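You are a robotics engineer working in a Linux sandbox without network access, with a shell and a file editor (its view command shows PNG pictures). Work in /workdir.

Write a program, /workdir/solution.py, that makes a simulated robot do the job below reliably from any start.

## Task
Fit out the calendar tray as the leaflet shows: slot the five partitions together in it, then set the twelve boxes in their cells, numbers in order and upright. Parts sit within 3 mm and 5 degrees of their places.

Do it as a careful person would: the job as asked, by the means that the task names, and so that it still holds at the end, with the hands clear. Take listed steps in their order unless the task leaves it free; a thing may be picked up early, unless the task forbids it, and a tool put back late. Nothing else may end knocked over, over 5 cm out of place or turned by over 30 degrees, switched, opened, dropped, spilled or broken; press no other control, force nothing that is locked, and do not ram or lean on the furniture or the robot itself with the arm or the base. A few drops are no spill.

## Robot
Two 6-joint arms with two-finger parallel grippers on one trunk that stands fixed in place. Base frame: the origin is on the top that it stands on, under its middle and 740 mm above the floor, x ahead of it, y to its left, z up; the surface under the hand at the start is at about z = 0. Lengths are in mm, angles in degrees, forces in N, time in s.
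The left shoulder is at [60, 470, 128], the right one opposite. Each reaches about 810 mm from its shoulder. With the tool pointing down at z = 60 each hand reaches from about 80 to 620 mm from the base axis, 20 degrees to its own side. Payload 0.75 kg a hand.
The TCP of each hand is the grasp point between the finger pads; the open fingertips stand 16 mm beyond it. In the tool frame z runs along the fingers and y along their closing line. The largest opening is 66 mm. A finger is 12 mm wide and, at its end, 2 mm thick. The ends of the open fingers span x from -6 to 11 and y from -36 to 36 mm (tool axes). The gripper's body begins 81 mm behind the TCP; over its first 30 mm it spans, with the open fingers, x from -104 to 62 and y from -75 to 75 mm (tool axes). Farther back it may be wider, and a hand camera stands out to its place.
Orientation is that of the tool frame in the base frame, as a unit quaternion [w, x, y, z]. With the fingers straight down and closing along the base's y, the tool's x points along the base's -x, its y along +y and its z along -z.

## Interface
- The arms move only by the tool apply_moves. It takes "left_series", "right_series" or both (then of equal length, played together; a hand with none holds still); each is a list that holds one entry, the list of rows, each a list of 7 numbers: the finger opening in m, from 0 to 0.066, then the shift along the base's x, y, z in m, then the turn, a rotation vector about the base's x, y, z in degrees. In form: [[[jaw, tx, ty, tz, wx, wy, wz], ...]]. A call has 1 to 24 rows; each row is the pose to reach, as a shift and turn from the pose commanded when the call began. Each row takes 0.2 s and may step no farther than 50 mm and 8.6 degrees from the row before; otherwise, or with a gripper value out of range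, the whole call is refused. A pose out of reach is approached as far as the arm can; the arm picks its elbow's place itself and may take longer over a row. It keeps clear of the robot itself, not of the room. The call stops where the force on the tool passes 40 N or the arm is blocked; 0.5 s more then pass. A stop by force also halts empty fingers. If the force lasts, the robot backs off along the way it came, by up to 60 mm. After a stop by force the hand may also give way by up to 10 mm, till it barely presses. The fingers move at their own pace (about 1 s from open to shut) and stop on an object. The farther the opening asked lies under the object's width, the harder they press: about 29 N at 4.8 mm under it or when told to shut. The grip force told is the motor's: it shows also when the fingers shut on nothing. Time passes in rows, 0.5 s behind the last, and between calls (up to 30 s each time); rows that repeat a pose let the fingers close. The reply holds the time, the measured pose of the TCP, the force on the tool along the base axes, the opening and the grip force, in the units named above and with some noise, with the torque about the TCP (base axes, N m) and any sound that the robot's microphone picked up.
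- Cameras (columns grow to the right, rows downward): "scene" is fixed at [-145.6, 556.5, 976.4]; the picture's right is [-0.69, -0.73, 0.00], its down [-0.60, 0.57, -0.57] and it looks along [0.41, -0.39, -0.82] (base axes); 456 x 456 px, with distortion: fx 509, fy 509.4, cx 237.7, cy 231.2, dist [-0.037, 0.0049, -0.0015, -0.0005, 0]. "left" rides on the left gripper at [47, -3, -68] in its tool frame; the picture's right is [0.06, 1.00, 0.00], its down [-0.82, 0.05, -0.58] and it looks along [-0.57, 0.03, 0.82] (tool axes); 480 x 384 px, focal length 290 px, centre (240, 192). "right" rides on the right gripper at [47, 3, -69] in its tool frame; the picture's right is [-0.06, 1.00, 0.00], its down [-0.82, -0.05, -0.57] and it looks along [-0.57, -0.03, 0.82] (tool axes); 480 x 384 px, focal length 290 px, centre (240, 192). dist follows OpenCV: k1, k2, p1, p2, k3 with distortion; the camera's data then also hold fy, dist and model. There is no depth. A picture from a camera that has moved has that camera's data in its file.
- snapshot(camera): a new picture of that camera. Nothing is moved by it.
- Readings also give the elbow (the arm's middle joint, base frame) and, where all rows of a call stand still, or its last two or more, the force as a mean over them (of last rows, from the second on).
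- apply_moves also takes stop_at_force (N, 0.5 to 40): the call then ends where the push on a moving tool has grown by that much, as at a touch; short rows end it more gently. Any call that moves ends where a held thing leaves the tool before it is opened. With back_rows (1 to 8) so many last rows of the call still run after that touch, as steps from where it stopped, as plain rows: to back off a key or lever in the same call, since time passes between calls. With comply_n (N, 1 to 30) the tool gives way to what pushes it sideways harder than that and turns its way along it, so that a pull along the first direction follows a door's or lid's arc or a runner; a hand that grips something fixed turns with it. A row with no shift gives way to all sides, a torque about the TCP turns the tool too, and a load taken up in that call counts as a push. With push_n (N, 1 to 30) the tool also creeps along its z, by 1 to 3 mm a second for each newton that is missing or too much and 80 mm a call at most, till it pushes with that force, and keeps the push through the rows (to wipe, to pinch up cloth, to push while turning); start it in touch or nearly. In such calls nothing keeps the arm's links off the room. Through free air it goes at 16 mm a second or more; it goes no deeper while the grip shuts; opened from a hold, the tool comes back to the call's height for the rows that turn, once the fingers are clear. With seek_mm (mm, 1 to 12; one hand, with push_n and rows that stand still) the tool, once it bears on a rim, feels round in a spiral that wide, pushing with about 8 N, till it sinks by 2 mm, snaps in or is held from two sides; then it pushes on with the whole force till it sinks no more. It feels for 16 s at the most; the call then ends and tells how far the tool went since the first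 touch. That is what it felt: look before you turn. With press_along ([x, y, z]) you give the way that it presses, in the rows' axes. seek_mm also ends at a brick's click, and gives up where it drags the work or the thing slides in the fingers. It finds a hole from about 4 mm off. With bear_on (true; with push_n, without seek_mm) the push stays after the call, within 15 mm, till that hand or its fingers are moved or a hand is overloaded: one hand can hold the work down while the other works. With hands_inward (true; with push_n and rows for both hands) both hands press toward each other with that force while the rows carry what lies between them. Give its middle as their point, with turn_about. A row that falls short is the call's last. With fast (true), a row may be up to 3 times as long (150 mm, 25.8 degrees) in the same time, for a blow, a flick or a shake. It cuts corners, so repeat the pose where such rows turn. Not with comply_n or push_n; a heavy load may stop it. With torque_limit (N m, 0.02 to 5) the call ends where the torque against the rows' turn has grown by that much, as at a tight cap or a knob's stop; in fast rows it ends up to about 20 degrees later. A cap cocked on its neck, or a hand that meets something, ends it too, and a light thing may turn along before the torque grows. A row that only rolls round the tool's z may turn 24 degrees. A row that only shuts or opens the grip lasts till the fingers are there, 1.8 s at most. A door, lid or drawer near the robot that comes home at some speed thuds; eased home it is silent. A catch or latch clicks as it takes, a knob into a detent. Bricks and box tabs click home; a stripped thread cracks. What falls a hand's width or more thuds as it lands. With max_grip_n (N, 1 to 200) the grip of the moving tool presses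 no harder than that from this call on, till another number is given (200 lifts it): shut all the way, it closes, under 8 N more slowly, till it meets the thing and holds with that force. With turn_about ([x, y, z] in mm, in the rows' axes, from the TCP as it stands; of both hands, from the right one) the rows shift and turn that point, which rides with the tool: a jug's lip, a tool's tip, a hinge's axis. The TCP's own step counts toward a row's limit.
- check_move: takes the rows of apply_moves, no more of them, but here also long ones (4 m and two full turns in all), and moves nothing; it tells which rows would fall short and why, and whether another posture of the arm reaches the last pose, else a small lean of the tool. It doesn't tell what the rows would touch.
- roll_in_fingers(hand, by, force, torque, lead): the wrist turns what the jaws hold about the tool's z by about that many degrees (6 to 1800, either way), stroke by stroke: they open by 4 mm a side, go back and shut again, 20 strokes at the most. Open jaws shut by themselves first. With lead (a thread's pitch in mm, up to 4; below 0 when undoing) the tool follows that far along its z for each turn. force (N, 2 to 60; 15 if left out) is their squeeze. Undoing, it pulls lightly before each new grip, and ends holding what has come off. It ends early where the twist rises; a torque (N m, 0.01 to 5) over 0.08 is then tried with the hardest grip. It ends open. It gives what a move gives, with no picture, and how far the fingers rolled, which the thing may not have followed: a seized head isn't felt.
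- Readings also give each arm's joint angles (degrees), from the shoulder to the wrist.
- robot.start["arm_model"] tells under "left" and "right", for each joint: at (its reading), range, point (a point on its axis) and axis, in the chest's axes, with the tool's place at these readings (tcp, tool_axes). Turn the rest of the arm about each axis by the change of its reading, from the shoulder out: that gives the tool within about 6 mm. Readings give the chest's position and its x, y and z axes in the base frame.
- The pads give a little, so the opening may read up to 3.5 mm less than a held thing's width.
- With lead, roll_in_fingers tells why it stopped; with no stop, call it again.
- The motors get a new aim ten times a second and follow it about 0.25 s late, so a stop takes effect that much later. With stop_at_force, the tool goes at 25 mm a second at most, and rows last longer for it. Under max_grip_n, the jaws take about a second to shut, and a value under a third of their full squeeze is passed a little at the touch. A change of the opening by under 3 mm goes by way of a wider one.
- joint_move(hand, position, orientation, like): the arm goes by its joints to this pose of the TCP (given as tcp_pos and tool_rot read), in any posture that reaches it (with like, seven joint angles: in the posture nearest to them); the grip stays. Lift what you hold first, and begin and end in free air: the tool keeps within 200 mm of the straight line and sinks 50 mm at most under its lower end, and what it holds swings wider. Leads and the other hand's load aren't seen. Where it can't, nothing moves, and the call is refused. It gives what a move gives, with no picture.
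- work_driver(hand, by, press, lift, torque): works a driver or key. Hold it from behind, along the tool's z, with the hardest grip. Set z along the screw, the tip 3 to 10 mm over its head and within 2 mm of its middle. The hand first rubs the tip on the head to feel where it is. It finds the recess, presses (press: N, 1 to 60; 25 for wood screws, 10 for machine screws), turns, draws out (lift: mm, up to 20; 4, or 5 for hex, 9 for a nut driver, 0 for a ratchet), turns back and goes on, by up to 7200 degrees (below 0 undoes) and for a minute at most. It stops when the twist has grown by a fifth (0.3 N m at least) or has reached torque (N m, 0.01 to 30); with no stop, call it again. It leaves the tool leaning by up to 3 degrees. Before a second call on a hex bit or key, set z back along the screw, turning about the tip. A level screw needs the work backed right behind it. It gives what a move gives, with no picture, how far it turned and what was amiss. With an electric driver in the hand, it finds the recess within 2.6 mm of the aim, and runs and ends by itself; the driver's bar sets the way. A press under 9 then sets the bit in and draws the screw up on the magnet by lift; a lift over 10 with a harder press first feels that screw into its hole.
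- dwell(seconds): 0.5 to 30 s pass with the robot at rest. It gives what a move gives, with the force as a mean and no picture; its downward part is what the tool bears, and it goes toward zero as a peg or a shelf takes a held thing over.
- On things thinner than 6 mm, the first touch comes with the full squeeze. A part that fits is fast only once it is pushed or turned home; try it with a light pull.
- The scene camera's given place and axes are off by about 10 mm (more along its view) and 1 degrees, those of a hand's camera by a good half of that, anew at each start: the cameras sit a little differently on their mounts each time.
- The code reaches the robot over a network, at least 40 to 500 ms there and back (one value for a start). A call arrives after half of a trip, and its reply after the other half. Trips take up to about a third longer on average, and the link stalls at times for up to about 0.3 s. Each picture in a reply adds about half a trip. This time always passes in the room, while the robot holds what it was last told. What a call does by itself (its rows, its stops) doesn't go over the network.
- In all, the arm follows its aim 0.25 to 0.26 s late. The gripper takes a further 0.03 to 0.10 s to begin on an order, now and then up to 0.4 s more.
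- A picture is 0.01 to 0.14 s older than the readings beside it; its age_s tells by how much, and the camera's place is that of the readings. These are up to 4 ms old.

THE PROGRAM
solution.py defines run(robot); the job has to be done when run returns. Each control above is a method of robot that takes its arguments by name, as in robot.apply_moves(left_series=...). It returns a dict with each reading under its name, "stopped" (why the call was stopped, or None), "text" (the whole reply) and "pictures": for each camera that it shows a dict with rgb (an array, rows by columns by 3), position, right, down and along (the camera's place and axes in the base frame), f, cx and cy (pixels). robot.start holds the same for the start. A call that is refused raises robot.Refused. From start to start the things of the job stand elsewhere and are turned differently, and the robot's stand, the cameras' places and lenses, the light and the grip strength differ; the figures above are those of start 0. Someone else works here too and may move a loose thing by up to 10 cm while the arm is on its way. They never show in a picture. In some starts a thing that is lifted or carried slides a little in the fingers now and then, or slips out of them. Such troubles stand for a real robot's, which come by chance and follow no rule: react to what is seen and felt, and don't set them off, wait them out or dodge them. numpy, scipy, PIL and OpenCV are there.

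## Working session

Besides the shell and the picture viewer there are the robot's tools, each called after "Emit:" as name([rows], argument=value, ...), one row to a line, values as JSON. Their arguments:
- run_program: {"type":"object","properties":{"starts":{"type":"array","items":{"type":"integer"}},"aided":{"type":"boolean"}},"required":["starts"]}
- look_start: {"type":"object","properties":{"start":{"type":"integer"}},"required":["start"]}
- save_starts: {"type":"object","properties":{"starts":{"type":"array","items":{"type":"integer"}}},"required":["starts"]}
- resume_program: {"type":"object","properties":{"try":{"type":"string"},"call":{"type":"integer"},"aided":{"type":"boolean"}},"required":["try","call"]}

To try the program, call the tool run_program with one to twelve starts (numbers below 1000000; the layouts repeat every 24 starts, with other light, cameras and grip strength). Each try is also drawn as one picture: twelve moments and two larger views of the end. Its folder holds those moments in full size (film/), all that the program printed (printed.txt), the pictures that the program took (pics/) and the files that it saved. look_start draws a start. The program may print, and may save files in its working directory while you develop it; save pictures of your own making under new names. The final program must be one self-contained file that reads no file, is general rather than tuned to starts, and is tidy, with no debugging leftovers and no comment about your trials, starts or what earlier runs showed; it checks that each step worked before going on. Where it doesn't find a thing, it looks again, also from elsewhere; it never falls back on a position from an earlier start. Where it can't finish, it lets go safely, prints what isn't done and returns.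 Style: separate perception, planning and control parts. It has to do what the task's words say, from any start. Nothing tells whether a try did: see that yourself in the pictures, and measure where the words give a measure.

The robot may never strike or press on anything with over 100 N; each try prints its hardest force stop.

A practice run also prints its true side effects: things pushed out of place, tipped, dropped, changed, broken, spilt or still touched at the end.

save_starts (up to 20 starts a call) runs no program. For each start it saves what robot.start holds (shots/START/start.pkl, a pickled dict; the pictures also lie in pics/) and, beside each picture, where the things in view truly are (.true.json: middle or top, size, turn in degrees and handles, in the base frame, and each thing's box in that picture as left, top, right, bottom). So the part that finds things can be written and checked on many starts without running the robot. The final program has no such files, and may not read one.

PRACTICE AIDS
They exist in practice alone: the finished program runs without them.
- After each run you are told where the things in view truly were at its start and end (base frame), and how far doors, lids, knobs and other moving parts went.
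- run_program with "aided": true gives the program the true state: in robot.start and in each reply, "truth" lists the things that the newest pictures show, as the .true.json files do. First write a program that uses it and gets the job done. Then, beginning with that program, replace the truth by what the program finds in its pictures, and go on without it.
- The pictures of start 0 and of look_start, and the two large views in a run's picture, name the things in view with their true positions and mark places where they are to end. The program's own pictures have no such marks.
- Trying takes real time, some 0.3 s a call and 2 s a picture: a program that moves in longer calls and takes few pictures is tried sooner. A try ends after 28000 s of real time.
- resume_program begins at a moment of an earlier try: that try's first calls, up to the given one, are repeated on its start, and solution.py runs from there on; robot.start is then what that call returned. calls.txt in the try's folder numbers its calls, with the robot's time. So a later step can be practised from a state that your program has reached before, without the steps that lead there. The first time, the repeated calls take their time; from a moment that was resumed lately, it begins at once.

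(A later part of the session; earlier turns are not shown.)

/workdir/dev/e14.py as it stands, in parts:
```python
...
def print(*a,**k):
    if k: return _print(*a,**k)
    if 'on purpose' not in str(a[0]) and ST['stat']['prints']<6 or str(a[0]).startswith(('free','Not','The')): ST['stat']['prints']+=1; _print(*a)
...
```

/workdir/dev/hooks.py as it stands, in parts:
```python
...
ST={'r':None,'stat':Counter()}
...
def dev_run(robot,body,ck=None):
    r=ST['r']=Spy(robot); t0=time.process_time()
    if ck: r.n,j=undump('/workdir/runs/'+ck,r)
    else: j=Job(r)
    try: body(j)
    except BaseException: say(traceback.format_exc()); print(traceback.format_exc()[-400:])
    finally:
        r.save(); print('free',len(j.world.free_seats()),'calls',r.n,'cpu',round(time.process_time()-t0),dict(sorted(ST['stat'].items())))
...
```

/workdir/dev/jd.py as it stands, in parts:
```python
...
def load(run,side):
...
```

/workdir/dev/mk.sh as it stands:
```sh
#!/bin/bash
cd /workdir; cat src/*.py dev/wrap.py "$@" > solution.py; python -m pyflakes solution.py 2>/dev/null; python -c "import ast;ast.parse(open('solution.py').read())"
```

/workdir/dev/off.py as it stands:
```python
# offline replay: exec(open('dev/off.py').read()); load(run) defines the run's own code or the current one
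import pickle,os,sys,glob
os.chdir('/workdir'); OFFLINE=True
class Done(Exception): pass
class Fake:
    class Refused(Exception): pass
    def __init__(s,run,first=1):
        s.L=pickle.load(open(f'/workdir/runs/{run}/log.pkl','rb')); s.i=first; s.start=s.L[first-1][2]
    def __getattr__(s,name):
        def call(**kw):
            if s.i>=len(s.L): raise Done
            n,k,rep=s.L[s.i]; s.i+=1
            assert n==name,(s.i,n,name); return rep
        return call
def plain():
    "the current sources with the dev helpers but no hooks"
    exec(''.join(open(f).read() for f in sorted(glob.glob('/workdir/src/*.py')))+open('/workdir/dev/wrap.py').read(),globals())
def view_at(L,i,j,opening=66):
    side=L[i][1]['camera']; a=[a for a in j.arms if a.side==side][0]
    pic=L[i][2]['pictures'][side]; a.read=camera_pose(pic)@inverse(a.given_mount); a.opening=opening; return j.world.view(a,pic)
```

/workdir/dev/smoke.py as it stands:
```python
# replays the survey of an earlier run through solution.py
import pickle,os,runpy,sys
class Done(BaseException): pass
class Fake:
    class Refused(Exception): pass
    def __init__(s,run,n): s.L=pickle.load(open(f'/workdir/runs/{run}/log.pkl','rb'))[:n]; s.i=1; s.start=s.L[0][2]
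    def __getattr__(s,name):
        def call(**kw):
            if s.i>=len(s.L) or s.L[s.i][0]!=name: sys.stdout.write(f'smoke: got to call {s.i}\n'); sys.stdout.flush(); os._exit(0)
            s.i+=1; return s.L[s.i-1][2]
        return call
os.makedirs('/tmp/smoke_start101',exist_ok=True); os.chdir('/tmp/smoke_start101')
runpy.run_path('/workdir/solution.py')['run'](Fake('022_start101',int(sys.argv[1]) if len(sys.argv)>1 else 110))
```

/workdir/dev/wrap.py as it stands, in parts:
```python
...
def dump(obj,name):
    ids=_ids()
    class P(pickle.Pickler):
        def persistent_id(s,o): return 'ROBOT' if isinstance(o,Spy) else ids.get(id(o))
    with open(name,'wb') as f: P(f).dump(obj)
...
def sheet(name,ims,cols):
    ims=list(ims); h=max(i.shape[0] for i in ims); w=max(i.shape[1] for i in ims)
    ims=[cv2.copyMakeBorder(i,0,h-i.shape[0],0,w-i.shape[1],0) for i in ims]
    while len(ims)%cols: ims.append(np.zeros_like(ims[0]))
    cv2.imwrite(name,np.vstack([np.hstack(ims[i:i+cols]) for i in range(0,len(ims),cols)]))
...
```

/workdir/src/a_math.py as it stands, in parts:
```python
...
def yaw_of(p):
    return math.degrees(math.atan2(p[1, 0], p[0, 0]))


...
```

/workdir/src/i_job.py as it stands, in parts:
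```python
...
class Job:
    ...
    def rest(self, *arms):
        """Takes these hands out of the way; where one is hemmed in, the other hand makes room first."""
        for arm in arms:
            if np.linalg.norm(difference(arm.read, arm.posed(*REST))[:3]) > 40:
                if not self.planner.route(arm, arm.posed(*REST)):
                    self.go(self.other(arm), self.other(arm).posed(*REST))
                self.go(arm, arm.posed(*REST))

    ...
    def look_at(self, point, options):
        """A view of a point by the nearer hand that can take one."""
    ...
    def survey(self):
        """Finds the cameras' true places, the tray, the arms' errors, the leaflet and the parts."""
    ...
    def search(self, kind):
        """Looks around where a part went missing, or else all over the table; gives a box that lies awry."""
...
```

Emit:
run_program(starts=[306,308,309], aided=true)

```text
start 306: the program ran to its end; ended at 1262 s after 602 calls; force stops 0; side effects: none; picture: runs/033_start306/film.png
truly, at the start (base frame, mm): long partition middle [354.0, 172.0, 21.0], turned -69.0 degrees; long partition middle [387.0, 185.0, 21.0], turned -69.0 degrees; short partition middle [326.0, -366.0, 21.0], turned -91.0 degrees; short partition middle [362.0, -367.0, 21.0], turned -91.0 degrees; short partition middle [398.0, -367.0, 21.0], turned -91.0 degrees; number one box middle [135.0, -171.0, 26.0], turned 162.0 degrees; number two box middle [96.0, -37.0, 26.0], turned -98.0 degrees; number three box middle [418.0, -107.0, 26.0], turned 61.0 degrees; number four box middle [251.0, -320.0, 26.0], turned 113.0 degrees; number five box middle [256.0, 370.0, 26.0], turned 160.0 degrees; number six box middle [58.0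, -206.0, 26.0], turned 79.0 degrees; number seven box middle [123.0, 270.0, 26.0], turned 127.0 degrees; number eight box middle [89.0, 95.0, 26.0], turned 53.0 degrees; number nine box middle [136.0, -334.0, 26.0], turned -170.0 degrees; number ten box middle [235.0, 249.0, 26.0], turned -161.0 degrees; number eleven box middle [213.0, -502.0, 26.0], turned 33.0 degrees
truly, at the end (base frame, mm): long partition middle [251.0, -80.0, 26.0], turned 90.0 degrees; long partition middle [298.0, -80.0, 26.0], turned 90.0 degrees; short partition middle [275.0, -139.0, 26.0], turned -180.0 degrees; short partition middle [275.0, -80.0, 26.0], turned 180.0 degrees; short partition middle [274.0, -21.0, 26.0], turned -180.0 degrees; number one box middle [325.0, 3.0, 36.0], turned -90.0 degrees; number two box middle [325.0, -50.0, 36.0], turned -90.0 degrees; number three box middle [325.0, -109.0, 36.0], turned -90.0 degrees; number four box middle [326.0, -163.0, 36.0], turned -90.0 degrees; number five box middle [274.0, 3.0, 36.0], turned -90.0 degrees; number six box middle [274.0, -51.0, 36.0], turned -90.0 degrees; number seven box middle [275.0, -110.0, 36.0], turned -90.0 degrees; number eight box middle [276.0, -163.0, 36.0], turned -90.0 degrees; number nine box middle [224.0, 4.0, 36.0], turned -90.0 degrees; number ten box middle [224.0, -51.0, 36.0], turned -90.0 degrees; number eleven box middle [226.0, -110.0, 36.0], turned -90.0 degrees
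box 11: something is in the way
The tray is fitted out.
free 0 calls 602 cpu 58 {'B0+': 12, 'P0+': 5, 'insp5': 1, 'insp6': 1}

start 308: the program ran to its end; ended at 1682 s after 768 calls; force stops 0; side effects: none; picture: runs/033_start308/film.png
truly, at the start (base frame, mm): long partition middle [386.0, 307.0, 21.0], turned -94.0 degrees; long partition middle [422.0, 305.0, 21.0], turned -94.0 degrees; short partition middle [379.0, -250.0, 21.0], turned -90.0 degrees; short partition middle [415.0, -250.0, 21.0], turned -90.0 degrees; short partition middle [451.0, -250.0, 21.0], turned -90.0 degrees; number one box middle [161.0, -322.0, 26.0], turned -45.0 degrees; number two box middle [475.0, 472.0, 26.0], turned -135.0 degrees; number three box middle [426.0, -119.0, 26.0], turned -69.0 degrees; number four box middle [116.0, -72.0, 26.0], turned -69.0 degrees; number five box middle [112.0, 48.0, 26.0], turned 155.0 degrees; number six box middle [68.0, -168.0, 26.0], turned -33.0 degrees; number seven box middle [405.0, 112.0, 26.0], turned 102.0 degrees; number eight box middle [55.0, 131.0, 26.0], turned 131.0 degrees; number nine box middle [252.0, -177.0, 26.0], turned -159.0 degrees; number ten box middle [216.0, 259.0, 26.0], turned -93.0 degrees; number eleven box middle [353.0, -391.0, 26.0], turned 161.0 degrees
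truly, at the end (base frame, mm): long partition middle [298.0, 19.0, 26.0], turned 90.0 degrees; long partition middle [251.0, 19.0, 26.0], turned 90.0 degrees; short partition middle [275.0, 78.0, 26.0], turned 180.0 degrees; short partition middle [275.0, 19.0, 26.0], turned 180.0 degrees; short partition middle [275.0, -40.0, 26.0], turned 180.0 degrees; number one box middle [325.0, 103.0, 36.0], turned -90.0 degrees; number two box middle [325.0, 48.0, 36.0], turned -90.0 degrees; number three box middle [325.0, -10.0, 36.0], turned -90.0 degrees; number four box middle [324.0, -65.0, 36.0], turned -90.0 degrees; number five box middle [275.0, 102.0, 36.0], turned -90.0 degrees; number six box middle [275.0, 48.0, 36.0], turned -90.0 degrees; number seven box middle [275.0, -11.0, 36.0], turned -90.0 degrees; number eight box middle [276.0, -65.0, 36.0], turned -90.0 degrees; number nine box middle [225.0, 103.0, 36.0], turned -90.0 degrees; number ten box middle [224.0, 48.0, 36.0], turned -90.0 degrees; number eleven box middle [225.0, -10.0, 36.0], turned -90.0 degrees
The tray is fitted out.
free 0 calls 768 cpu 172 {'B0+': 12, 'P0+': 5, 'P0-': 1, 'P1+': 1, 'insp7': 2, 'otherkind': 1, 'search': 3}

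start 309: the program ran to its end; ended at 1690 s after 708 calls; force stops 0; side effects: none; picture: runs/033_start309/film.png
truly, at the start (base frame, mm): long partition middle [458.0, 409.0, 21.0], turned -98.0 degrees; long partition middle [494.0, 403.0, 21.0], turned -98.0 degrees; short partition middle [411.0, -202.0, 21.0], turned -95.0 degrees; short partition middle [447.0, -205.0, 21.0], turned -95.0 degrees; short partition middle [483.0, -208.0, 21.0], turned -95.0 degrees; number one box middle [178.0, 9.0, 26.0], turned -156.0 degrees; number two box middle [110.0, 189.0, 26.0], turned 110.0 degrees; number three box middle [166.0, -185.0, 26.0], turned 180.0 degrees; number four box middle [474.0, -24.0, 26.0], turned 120.0 degrees; number five box middle [282.0, 388.0, 26.0], turned 153.0 degrees; number six box middle [145.0, -273.0, 26.0], turned 110.0 degrees; number seven box middle [351.0, 599.0, 26.0], turned -174.0 degrees; number eight box middle [479.0, 138.0, 26.0], turned 84.0 degrees; number nine box middle [405.0, -450.0, 26.0], turned -170.0 degrees; number ten box middle [255.0, 293.0, 26.0], turned -145.0 degrees; number eleven box middle [292.0, -177.0, 26.0], turned 147.0 degrees
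truly, at the end (base frame, mm): long partition middle [301.0, 71.0, 26.0], turned 90.0 degrees; long partition middle [348.0, 71.0, 26.0], turned 90.0 degrees; short partition middle [324.0, 129.0, 26.0], turned -180.0 degrees; short partition middle [324.0, 71.0, 26.0], turned 180.0 degrees; short partition middle [324.0, 12.0, 26.0], turned 180.0 degrees; number one box middle [375.0, 155.0, 36.0], turned -90.0 degrees; number two box middle [375.0, 100.0, 36.0], turned -90.0 degrees; number three box middle [375.0, 41.0, 36.0], turned -90.0 degrees; number four box middle [375.0, -13.0, 36.0], turned -90.0 degrees; number five box middle [325.0, 154.0, 36.0], turned -90.0 degrees; number six box middle [324.0, 100.0, 36.0], turned -90.0 degrees; number seven box middle [325.0, 42.0, 36.0], turned -90.0 degrees; number eight box middle [325.0, -12.0, 36.0], turned -90.0 degrees; number nine box middle [275.0, 154.0, 36.0], turned -90.0 degrees; number ten box middle [275.0, 101.0, 36.0], turned -90.0 degrees; number eleven box middle [275.0, 41.0, 36.0], turned -90.0 degrees
box 11: something is in the fingers' way
box 11: it isn't in the fingers
The tray is fitted out.
free 0 calls 708 cpu 65 {'B0+': 12, 'P0+': 6, 'P0-': 1, 'P1+': 1, 'insp6': 2, 'search': 1}
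```

```bash
cd /workdir && for s in 306 309; do echo "--- $s"; grep -n -B13 -A2 "TROUBLE" runs/033_start$s/dev.txt | cut -c1-190; done; echo ---308; grep -A12 "SEARCH" runs/033_start308/dev.txt | grep -v " at \[" | cut -c1-200 | head -40
```

```text
--- 306
443-   [504] l at [234.7 -46.7  72.8] miss [-0.35 -0.34  0.81 -0.3   0.08  0.37] F [ 0  0 -4] 30.2
444-   [505] l at [235.5 -46.9 100.1] miss [ 0.57 -0.39  2.12 -0.27 -0.22  0.2 ] F [ 0  0 -3] 30.2
445-  [507] seated box 10 2 [  0.99  91.71   0.98  78.07   0.83  19.7    0.91 119.44] rel [-0.08 -0.58  0.03 -0.17  1.08  0.21] sits True
446-   [508] l at [247.2 347.6 241.5] miss [ 0.47 -0.48  2.43 -0.02 -0.3   0.33] F [ 4 -2  4] 30.2
447-   [509] r at [ 248.6 -558.6  149.1] miss [ 0.    0.25  1.82  0.07 -0.14  0.03] F [0 0 3] 66.1
448-  [510] recognise box 11 -> box 11 True [ 1.38 -0.43 -0.26 -0.14  0.16 -0.  ]
449-== [510] box 11 right from [ 218.95 -502.  ] 33 to [ 228.66 -108.87] seat grip [-1.89  5.73 52.  ] w 14.0 lean 5 tilt 0 -> 0
450-   [512] text: right hand out of reach, approached as far as the arm can: row 11 (row 11: the arm would meet the robot's body; short by 3.0 mm and 0.0 degrees)
451-   [512] r at [ 207.1 -499.5  101.2] miss [-0.05  0.11  2.83  0.44  0.37  0.17] F [ 2 -1  3] 66.1
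452-  [513] refine box 11 True [-0.05  0.16  0.44 -0.34  0.05 -0.06]
453-   [514] text: right hand out of reach, approached as far as the arm can: row 2 (row 2: the arm would meet the robot's body; short by 5.0 mm and 0.0 degrees)
454-   [514] r at [ 206.9 -499.   100.8] miss [ 0.11  0.11 17.04  0.71  0.54  0.12] F [-1  0  2] 29.9
455-   [515] r at [ 207.2 -498.7   82.7] miss [ 0.44  0.25  9.96  0.36  0.04 -0.06] F [0 0 4] 29.9
456:[515] TROUBLE box 11 something is in the way
457-   [517] r at [ 250.5 -558.1  156.9] miss [ 0.72  0.14  9.45 -0.64 -0.83  0.19] F [0 1 3] 66.2
458-  [518] recognise box 11 -> box 11 True [ 0.08 -0.47 -0.29  0.23  0.05  0.11]
--- 309
521-   [607] l at [288.2 101.6  70.3] miss [ 0.83 -1.59  0.41 -0.27  0.01 -0.14] F [ 0  0 -4] 30.3
522-   [608] l at [289.  102.6  96.5] miss [ 1.45 -0.56  0.64 -0.28 -0.19 -0.01] F [ 0  0 -4] 30.3
523-  [610] seated box 10 2 [  0.97  87.78   0.97  76.06   0.9   17.27   0.93 129.17] rel [-1.05  0.76 -0.19  0.25  1.04  0.01] sits True
524-   [611] l at [252.6 352.4 239.6] miss [ 0.94 -1.04  0.5   0.14  0.17  0.27] F [ 4 -4  3] 30.3
525-   [612] r at [ 254.2 -234.9  153.7] miss [-0.03 -0.34 -4.49 -0.76  0.33  0.05] F [2 2 2] 66.1
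526-  [613] recognise box 11 -> box 11 True [ -0.83  -0.11  -0.45   0.53   0.74 179.8 ]
527-== [613] box 11 right from [ 292.93 -177.66] -33 to [274.58  39.17] seat grip [ 4.45  9.78 51.93] w 14.0 lean 10 tilt 1 -> 0
528-   [614] r at [ 300.  -168.6  102.9] miss [ 0.03 -0.62  1.59  0.61 -0.13  0.31] F [1 1 3] 66.1
529-  [615] refine box 11 True [-0.49 -0.54  1.16 -0.03 -0.    0.11]
530-   [616] r at [ 299.1 -168.7   87.8] miss [-0.23 -0.39  1.19  0.2  -0.1   0.17] F [0 0 2] 30.3
531-   [617] r at [ 299.7 -168.5   76.9] miss [ 0.21 -0.23  1.32  0.29 -0.28  0.01] F [1 0 2] 30.3
532-   [618] r at [ 299.8 -167.3   69. ] miss [ 0.13  0.93  5.47  0.5   0.08 -0.1 ] F [ 0 -1 17] 30.5
533-   [619] r at [ 300.3 -166.3   68.4] miss [ 0.5   1.91 12.9   0.96 -0.44 -0.46] F [-2 -5 35] 31.3
534:[619] TROUBLE box 11 something is in the fingers' way
535-   [620] r at [ 253.4 -235.1  153.2] miss [-0.59  0.   -5.69 -1.11  0.58 -0.17] F [2 1 2] 66.0
536-  [621] recognise box 11 -> box 11 True [ 0.82 -1.14 -1.05  0.04 -0.16 -0.38]
537-== [621] box 11 right from [ 292.28 -179.25] -34 to [274.58  39.17] seat grip [ 2.26  5.09 51.93] w 14.0 lean 10 tilt 1 -> 0
538-   [623] r at [ 295.5 -174.7  100. ] miss [-0.   -1.28 -1.33  0.35 -0.9   0.1 ] F [1 0 2] 66.0
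539-  [624] refine box 11 True [-0.36 -0.65  0.15 -0.69 -0.31  0.24]
540-   [625] r at [ 295.3 -173.3   84.6] miss [ 0.6  -0.17 -0.78  0.22 -0.29 -0.01] F [0 0 3] 29.8
541-   [626] r at [ 294.3 -173.1   74. ] miss [-0.72  0.14 -0.35 -0.06 -0.21 -0.06] F [0 0 2] 29.8
542-   [627] r at [ 295.  -173.4   62.3] miss [-0.37 -0.02 -0.02 -0.07 -0.07  0.07] F [1 1 3] 29.8
543-   [628] r at [ 295.2 -173.8   54.3] miss [-0.41 -0.33 -0.   -0.12  0.06  0.08] F [-1  0  3] 29.8
544-   [629] r at [ 295.4 -173.3   54.4] miss [-0.21  0.17  0.1   0.04 -0.08 -0.19] F [-1  2  0] 0.0
545:[629] TROUBLE box 11 it isn't in the fingers
546-   [630] r at [ 296.5 -173.2   54.6] miss [ 1.1   0.1   0.2   0.16 -0.14 -0.26] F [1 2 0] 30.0
547-   [631] r at [ 297.  -172.    63.7] miss [ 0.69  1.09 -0.93  0.04  0.18  0.01] F [ 1  1 -5] 30.0
---308
  [450] SEARCH box 7 None
--
  [500] SEARCH box 7 None
--
  [551] SEARCH box 7 None
```

```bash
cd /workdir && grep -n "survey\|update\|box 7\|->" runs/033_start308/dev.txt | grep -v "seated\|^[0-9]*:== .*partition" | cut -c1-420 | head -40; ls runs/033_start308/*.png runs/033_start309/*.png; python - <<'EOF'
exec(open('/workdir/dev/off.py').read()); plain()
L=pickle.load(open('runs/033_start309/log.pkl','rb'))
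ims=[]
for i in (613,615,621,624):
    pic=list(L[i][2]['pictures'].values())[0]; ims.append(cv2.resize(pic['rgb'][::-1,::-1,::-1],None,fx=2,fy=2,interpolation=cv2.INTER_CUBIC))
sheet('view/a.png',ims,2)
EOF
```

```text
43:  [46] update: gone [] new [('box 11', 352, -389, 162, 1.0), ('box 1', 159, -321, -44, 0.89), ('box 9', 250, -175, -159, 0.8), ('box 10', 213, 261, -93, 1.0), ('box 3', 424, -117, -69, 1.0), ('box 7', 403, 114, 102, 1.0), ('box 12', 249, 450, -76, 1.0), ('box 2', 470, 472, -135, 0.98), ('box 6', 67, -167, -32, 0.99), ('box 4', 114, -71, -69, 0.94), ('long partition', 383, 309, 87, 0.97), ('box 5', 110, 51, 155, 0.
44:survey: tray [272.23  22.05  -0.01] 18 parts
46:  [49] recognise long partition -> long partition True [-1.05  0.59  0.41  0.47  0.1  -0.05]
73:  [82] recognise long partition -> long partition True [-0.23  1.1  -0.9   1.1   0.23  0.  ]
112:  [132] recognise short partition -> short partition True [ 0.34  0.67 -0.02  0.69  0.22  0.05]
164:  [197] recognise short partition -> short partition True [-0.92  1.02 -0.5   0.1  -0.01 -0.12]
191:  [230] recognise short partition -> short partition True [-1.11  1.07 -0.42  0.71  0.03  0.11]
227:  [271] recognise box 1 -> box 1 True [-0.18 -0.46  1.54  0.56 -0.48 -0.23]
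228:== [271] box 1 right from [ 158.68 -321.05] -45 to [321.96 105.72] seat grip [ 6.42  7.87 51.36] w 14.0 lean 25 tilt 1 -> 0
253:  [300] recognise box 2 -> box 2 True [-0.6  -0.33 -1.76  0.24  0.39  0.42]
254:== [300] box 2 left from [470.26 472.6 ] -134 to [322.14  51.72] seat grip [-3.72  9.66 52.  ] w 14.0 lean 5 tilt 1 -> 0
279:  [328] recognise box 3 -> box 3 True [-0.44 -0.08 -1.    0.78 -0.23  0.06]
280:== [328] box 3 right from [ 423.54 -116.23] -69 to [322.33  -7.28] seat grip [-0.78  4.55 51.93] w 14.0 lean 11 tilt 1 -> 0
305:  [358] recognise box 4 -> box 4 True [-0.83  0.51 -0.1  -0.18 -0.19  0.02]
306:== [358] box 4 right from [113.71 -69.85] -69 to [322.51 -61.28] seat grip [ 3.55 10.29 52.  ] w 14.0 lean 5 tilt 0 -> 0
331:  [387] recognise box 5 -> box 5 True [ 0.12  1.37 -1.06  0.2   0.14 -0.36]
332:== [387] box 5 left from [109.32  50.08] 155 to [271.96 105.55] seat grip [-0.66  5.28 52.  ] w 14.0 lean 5 tilt 0 -> 0
357:  [418] recognise box 6 -> box 6 True [-0.27  0.81  0.17  0.92 -0.16 -0.07]
358:== [418] box 6 right from [  66.74 -166.46] -33 to [272.14  51.55] seat grip [ 5.15  9.91 51.8 ] w 14.0 lean 15 tilt 1 -> 0
383:  [446] recognise box 7 -> box 2 True [-0.24  3.72  0.78 -0.17 -0.07 -0.31]
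386:  [450] recognise box 9 -> box 9 True [ 0.64  0.25 -0.24  0.44  0.29  0.58]
387:  [450] SEARCH box 7 None
410:  [474] update: gone ['short partition'] new []
415:  [483] FALLEN box 7 near [534. 364.  42.] 4 views -> False [559.48 367.76  10.73] tilt 177 agree 0.47 merit 2559 true ([405, 112, 26], 102.0, 0) cpu 19.8
420:  [490] FALLEN box 7 near [602. 360.  42.] 2 views -> False [620.65 384.96  22.74] tilt 91 agree 0.45 merit 1248 true ([405, 112, 26], 102.0, 0) cpu 8.9
426:  [500] FALLEN box 7 near [526. 492.  62.] 4 views -> False [570.11 490.31  18.5 ] tilt 171 agree 0.49 merit 2926 true ([405, 112, 26], 102.0, 0) cpu 17.8
427:  [500] SEARCH box 7 None
451:  [524] update: gone [] new []
456:  [533] FALLEN box 7 near [ 248. -582.   42.] 4 views -> False [ 195.21 -605.66   52.35] tilt 160 agree 0.21 merit 266 true ([405, 112, 26], 102.0, 0) cpu 15.7
462:  [543] FALLEN box 7 near [548. 480.  22.] 4 views -> False [566.12 497.32  22.23] tilt 169 agree 0.44 merit 2276 true ([405, 112, 26], 102.0, 0) cpu 18.3
467:  [551] FALLEN box 7 near [608. 480.  62.] 3 views -> False [630.51 499.38  23.75] tilt 178 agree 0.4 merit 1525 true ([405, 112, 26], 102.0, 0) cpu 11.9
468:  [551] SEARCH box 7 None
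491:  [575] update: gone ['box 2'] new [('box 7', 402, 114, 102, 1.0)]
493:  [577] recognise box 7 -> box 7 True [ 0.07  0.47 -0.03 -0.24  0.04  0.14]
494:== [577] box 7 left from [401.45 114.15] 102 to [272.33  -7.45] seat grip [-3.55 10.29 52.  ] w 14.0 lean 5 tilt 0 -> 0
496:  [579] refine box 7 True [-0.56  0.2   0.01  0.42 -0.19 -0.14]
519:  [607] recognise box 8 -> box 8 True [ 1.03  0.29  0.08  0.06  0.2  -0.06]
520:== [607] box 8 left from [ 52.16 132.63] 132 to [272.51 -61.45] seat grip [-3.36  5.   51.8 ] w 14.0 lean 15 tilt 0 -> 0
545:  [641] recognise box 9 -> box 9 True [-1.05  0.51  1.17  0.13  0.04  0.07]
546:== [641] box 9 right from [ 249.76 -175.4 ] -159 to [221.96 105.39] seat grip [ 4.52  5.21 51.61] w 14.0 lean 20 tilt 1 -> 0
runs/033_start308/446recognise.png
runs/033_start308/474refine.png
runs/033_start308/483fallen.png
runs/033_start308/490fallen.png
runs/033_start308/500fallen.png
runs/033_start308/524refine.png
runs/033_start308/533fallen.png
runs/033_start308/543fallen.png
runs/033_start308/551fallen.png
runs/033_start308/575refine.png
runs/033_start308/film.png
runs/033_start309/film.png
```

View /workdir/view/a.png

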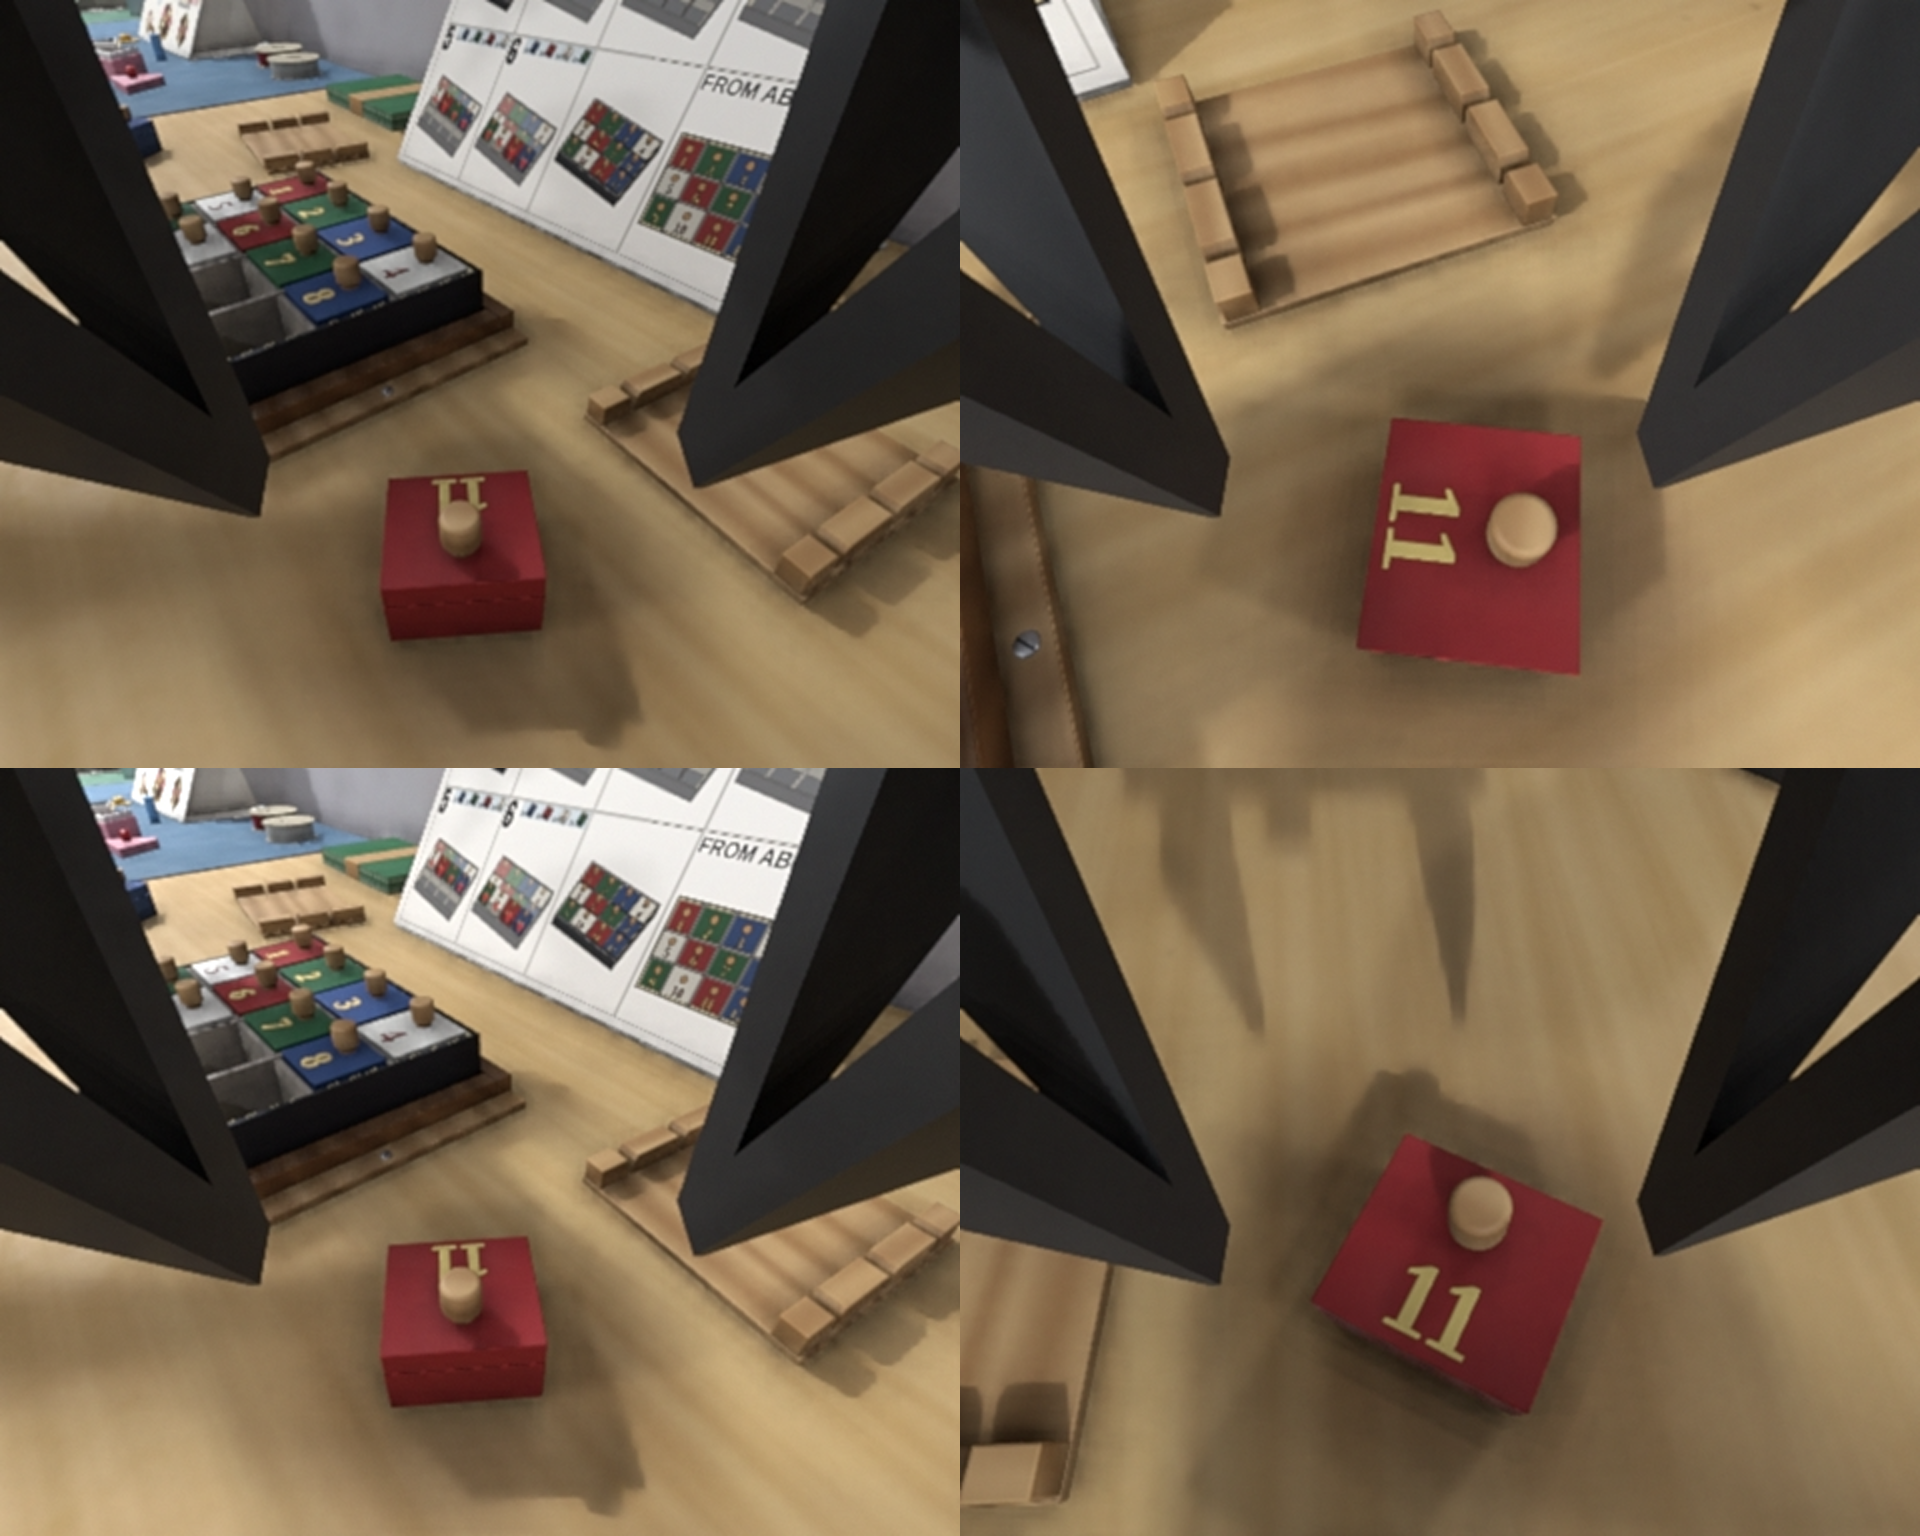

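View /workdir/runs/033_start308/446recognise.png

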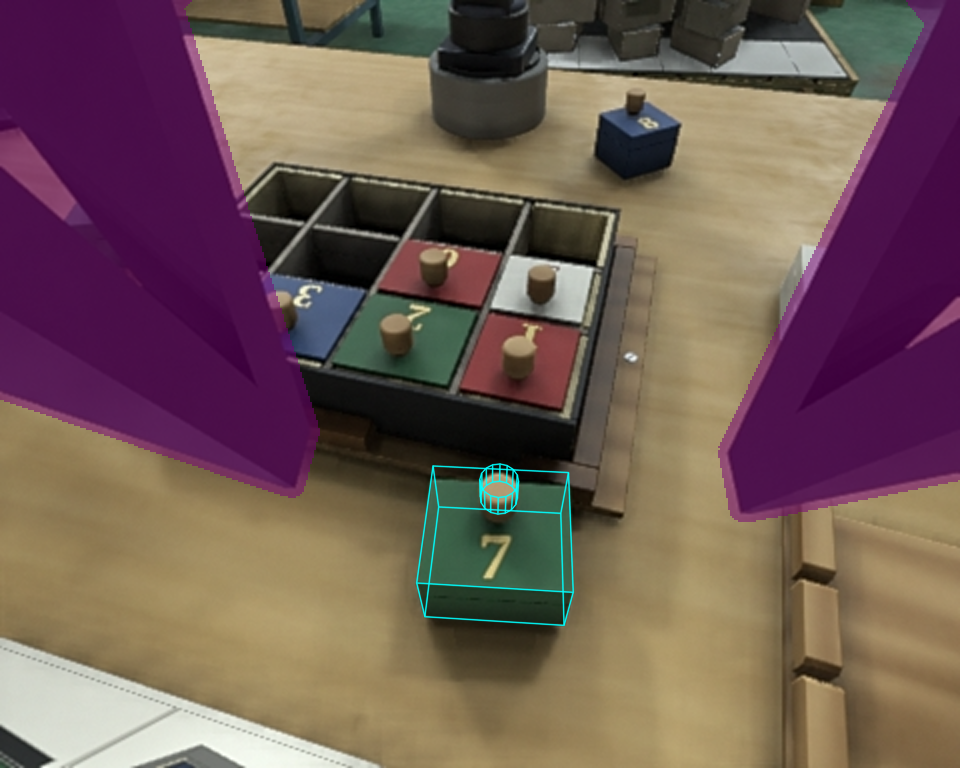

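```bash
cd /workdir && cat runs/0{22,29,30,33}_start*/dev.txt | grep -c "recognise box"; grep "recognise" runs/0{22,29,30,33}_start*/dev.txt | python -c "
import sys,re
for l in sys.stdin:
    m=re.search(r'recognise (.*) -> (.*) (True|False) \[(.*)\]',l); v=list(map(float,m[4].split()))
    if m[3]=='True' and (m[1]!=m[2] or abs(v[5])>20 and 'box' in m[1]): print(l.strip()[5:150])
"
```

```text
338
029_start202/dev.txt:  [326] recognise box 7 -> box 2 True [ 1.76 -4.12 -2.   -0.24 -0.07  0.31]
030_start207/dev.txt:  [958] recognise box 8 -> box 12 True [ 0.34 -3.07  0.84  0.7  -0.15 -0.42]
033_start308/dev.txt:  [446] recognise box 7 -> box 2 True [-0.24  3.72  0.78 -0.17 -0.07 -0.31]
033_start309/dev.txt:  [613] recognise box 11 -> box 11 True [ -0.83  -0.11  -0.45   0.53   0.74 179.8 ]
```

```bash
cd /workdir && cat > dev/e16.py <<'EOF'
def body(j):
    j.survey(); out=[]; W=j.world
    for part in [p for p in W.parts if p.is_box]:
        for tag,turns,slope in (('ax55',(90,-90),55),('ob55',(45,-45,135,-135),55),('ob70',(135,-135,45,-45),70),('sd55',(0,180),55),('sd70',(180,0),70),('ob45',(-135,135,-45,45),45)):
            try: v=j.look_at(part.middle,[(yaw_of(part.pose)+t,slope,d) for d in (230,290) for t in turns])
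            except Trouble: continue
            v.__dict__.pop('smooth'); out.append((tag,part,v,ST['r'].truth))
    dump((W,out),'looks.pkl'); j.rest(*j.arms)
def run(robot): dev_run(robot,body)
EOF
dev/mk.sh dev/hooks.py dev/e16.py && python dev/smoke.py 40
```

```text
smoke: got to call 40
```

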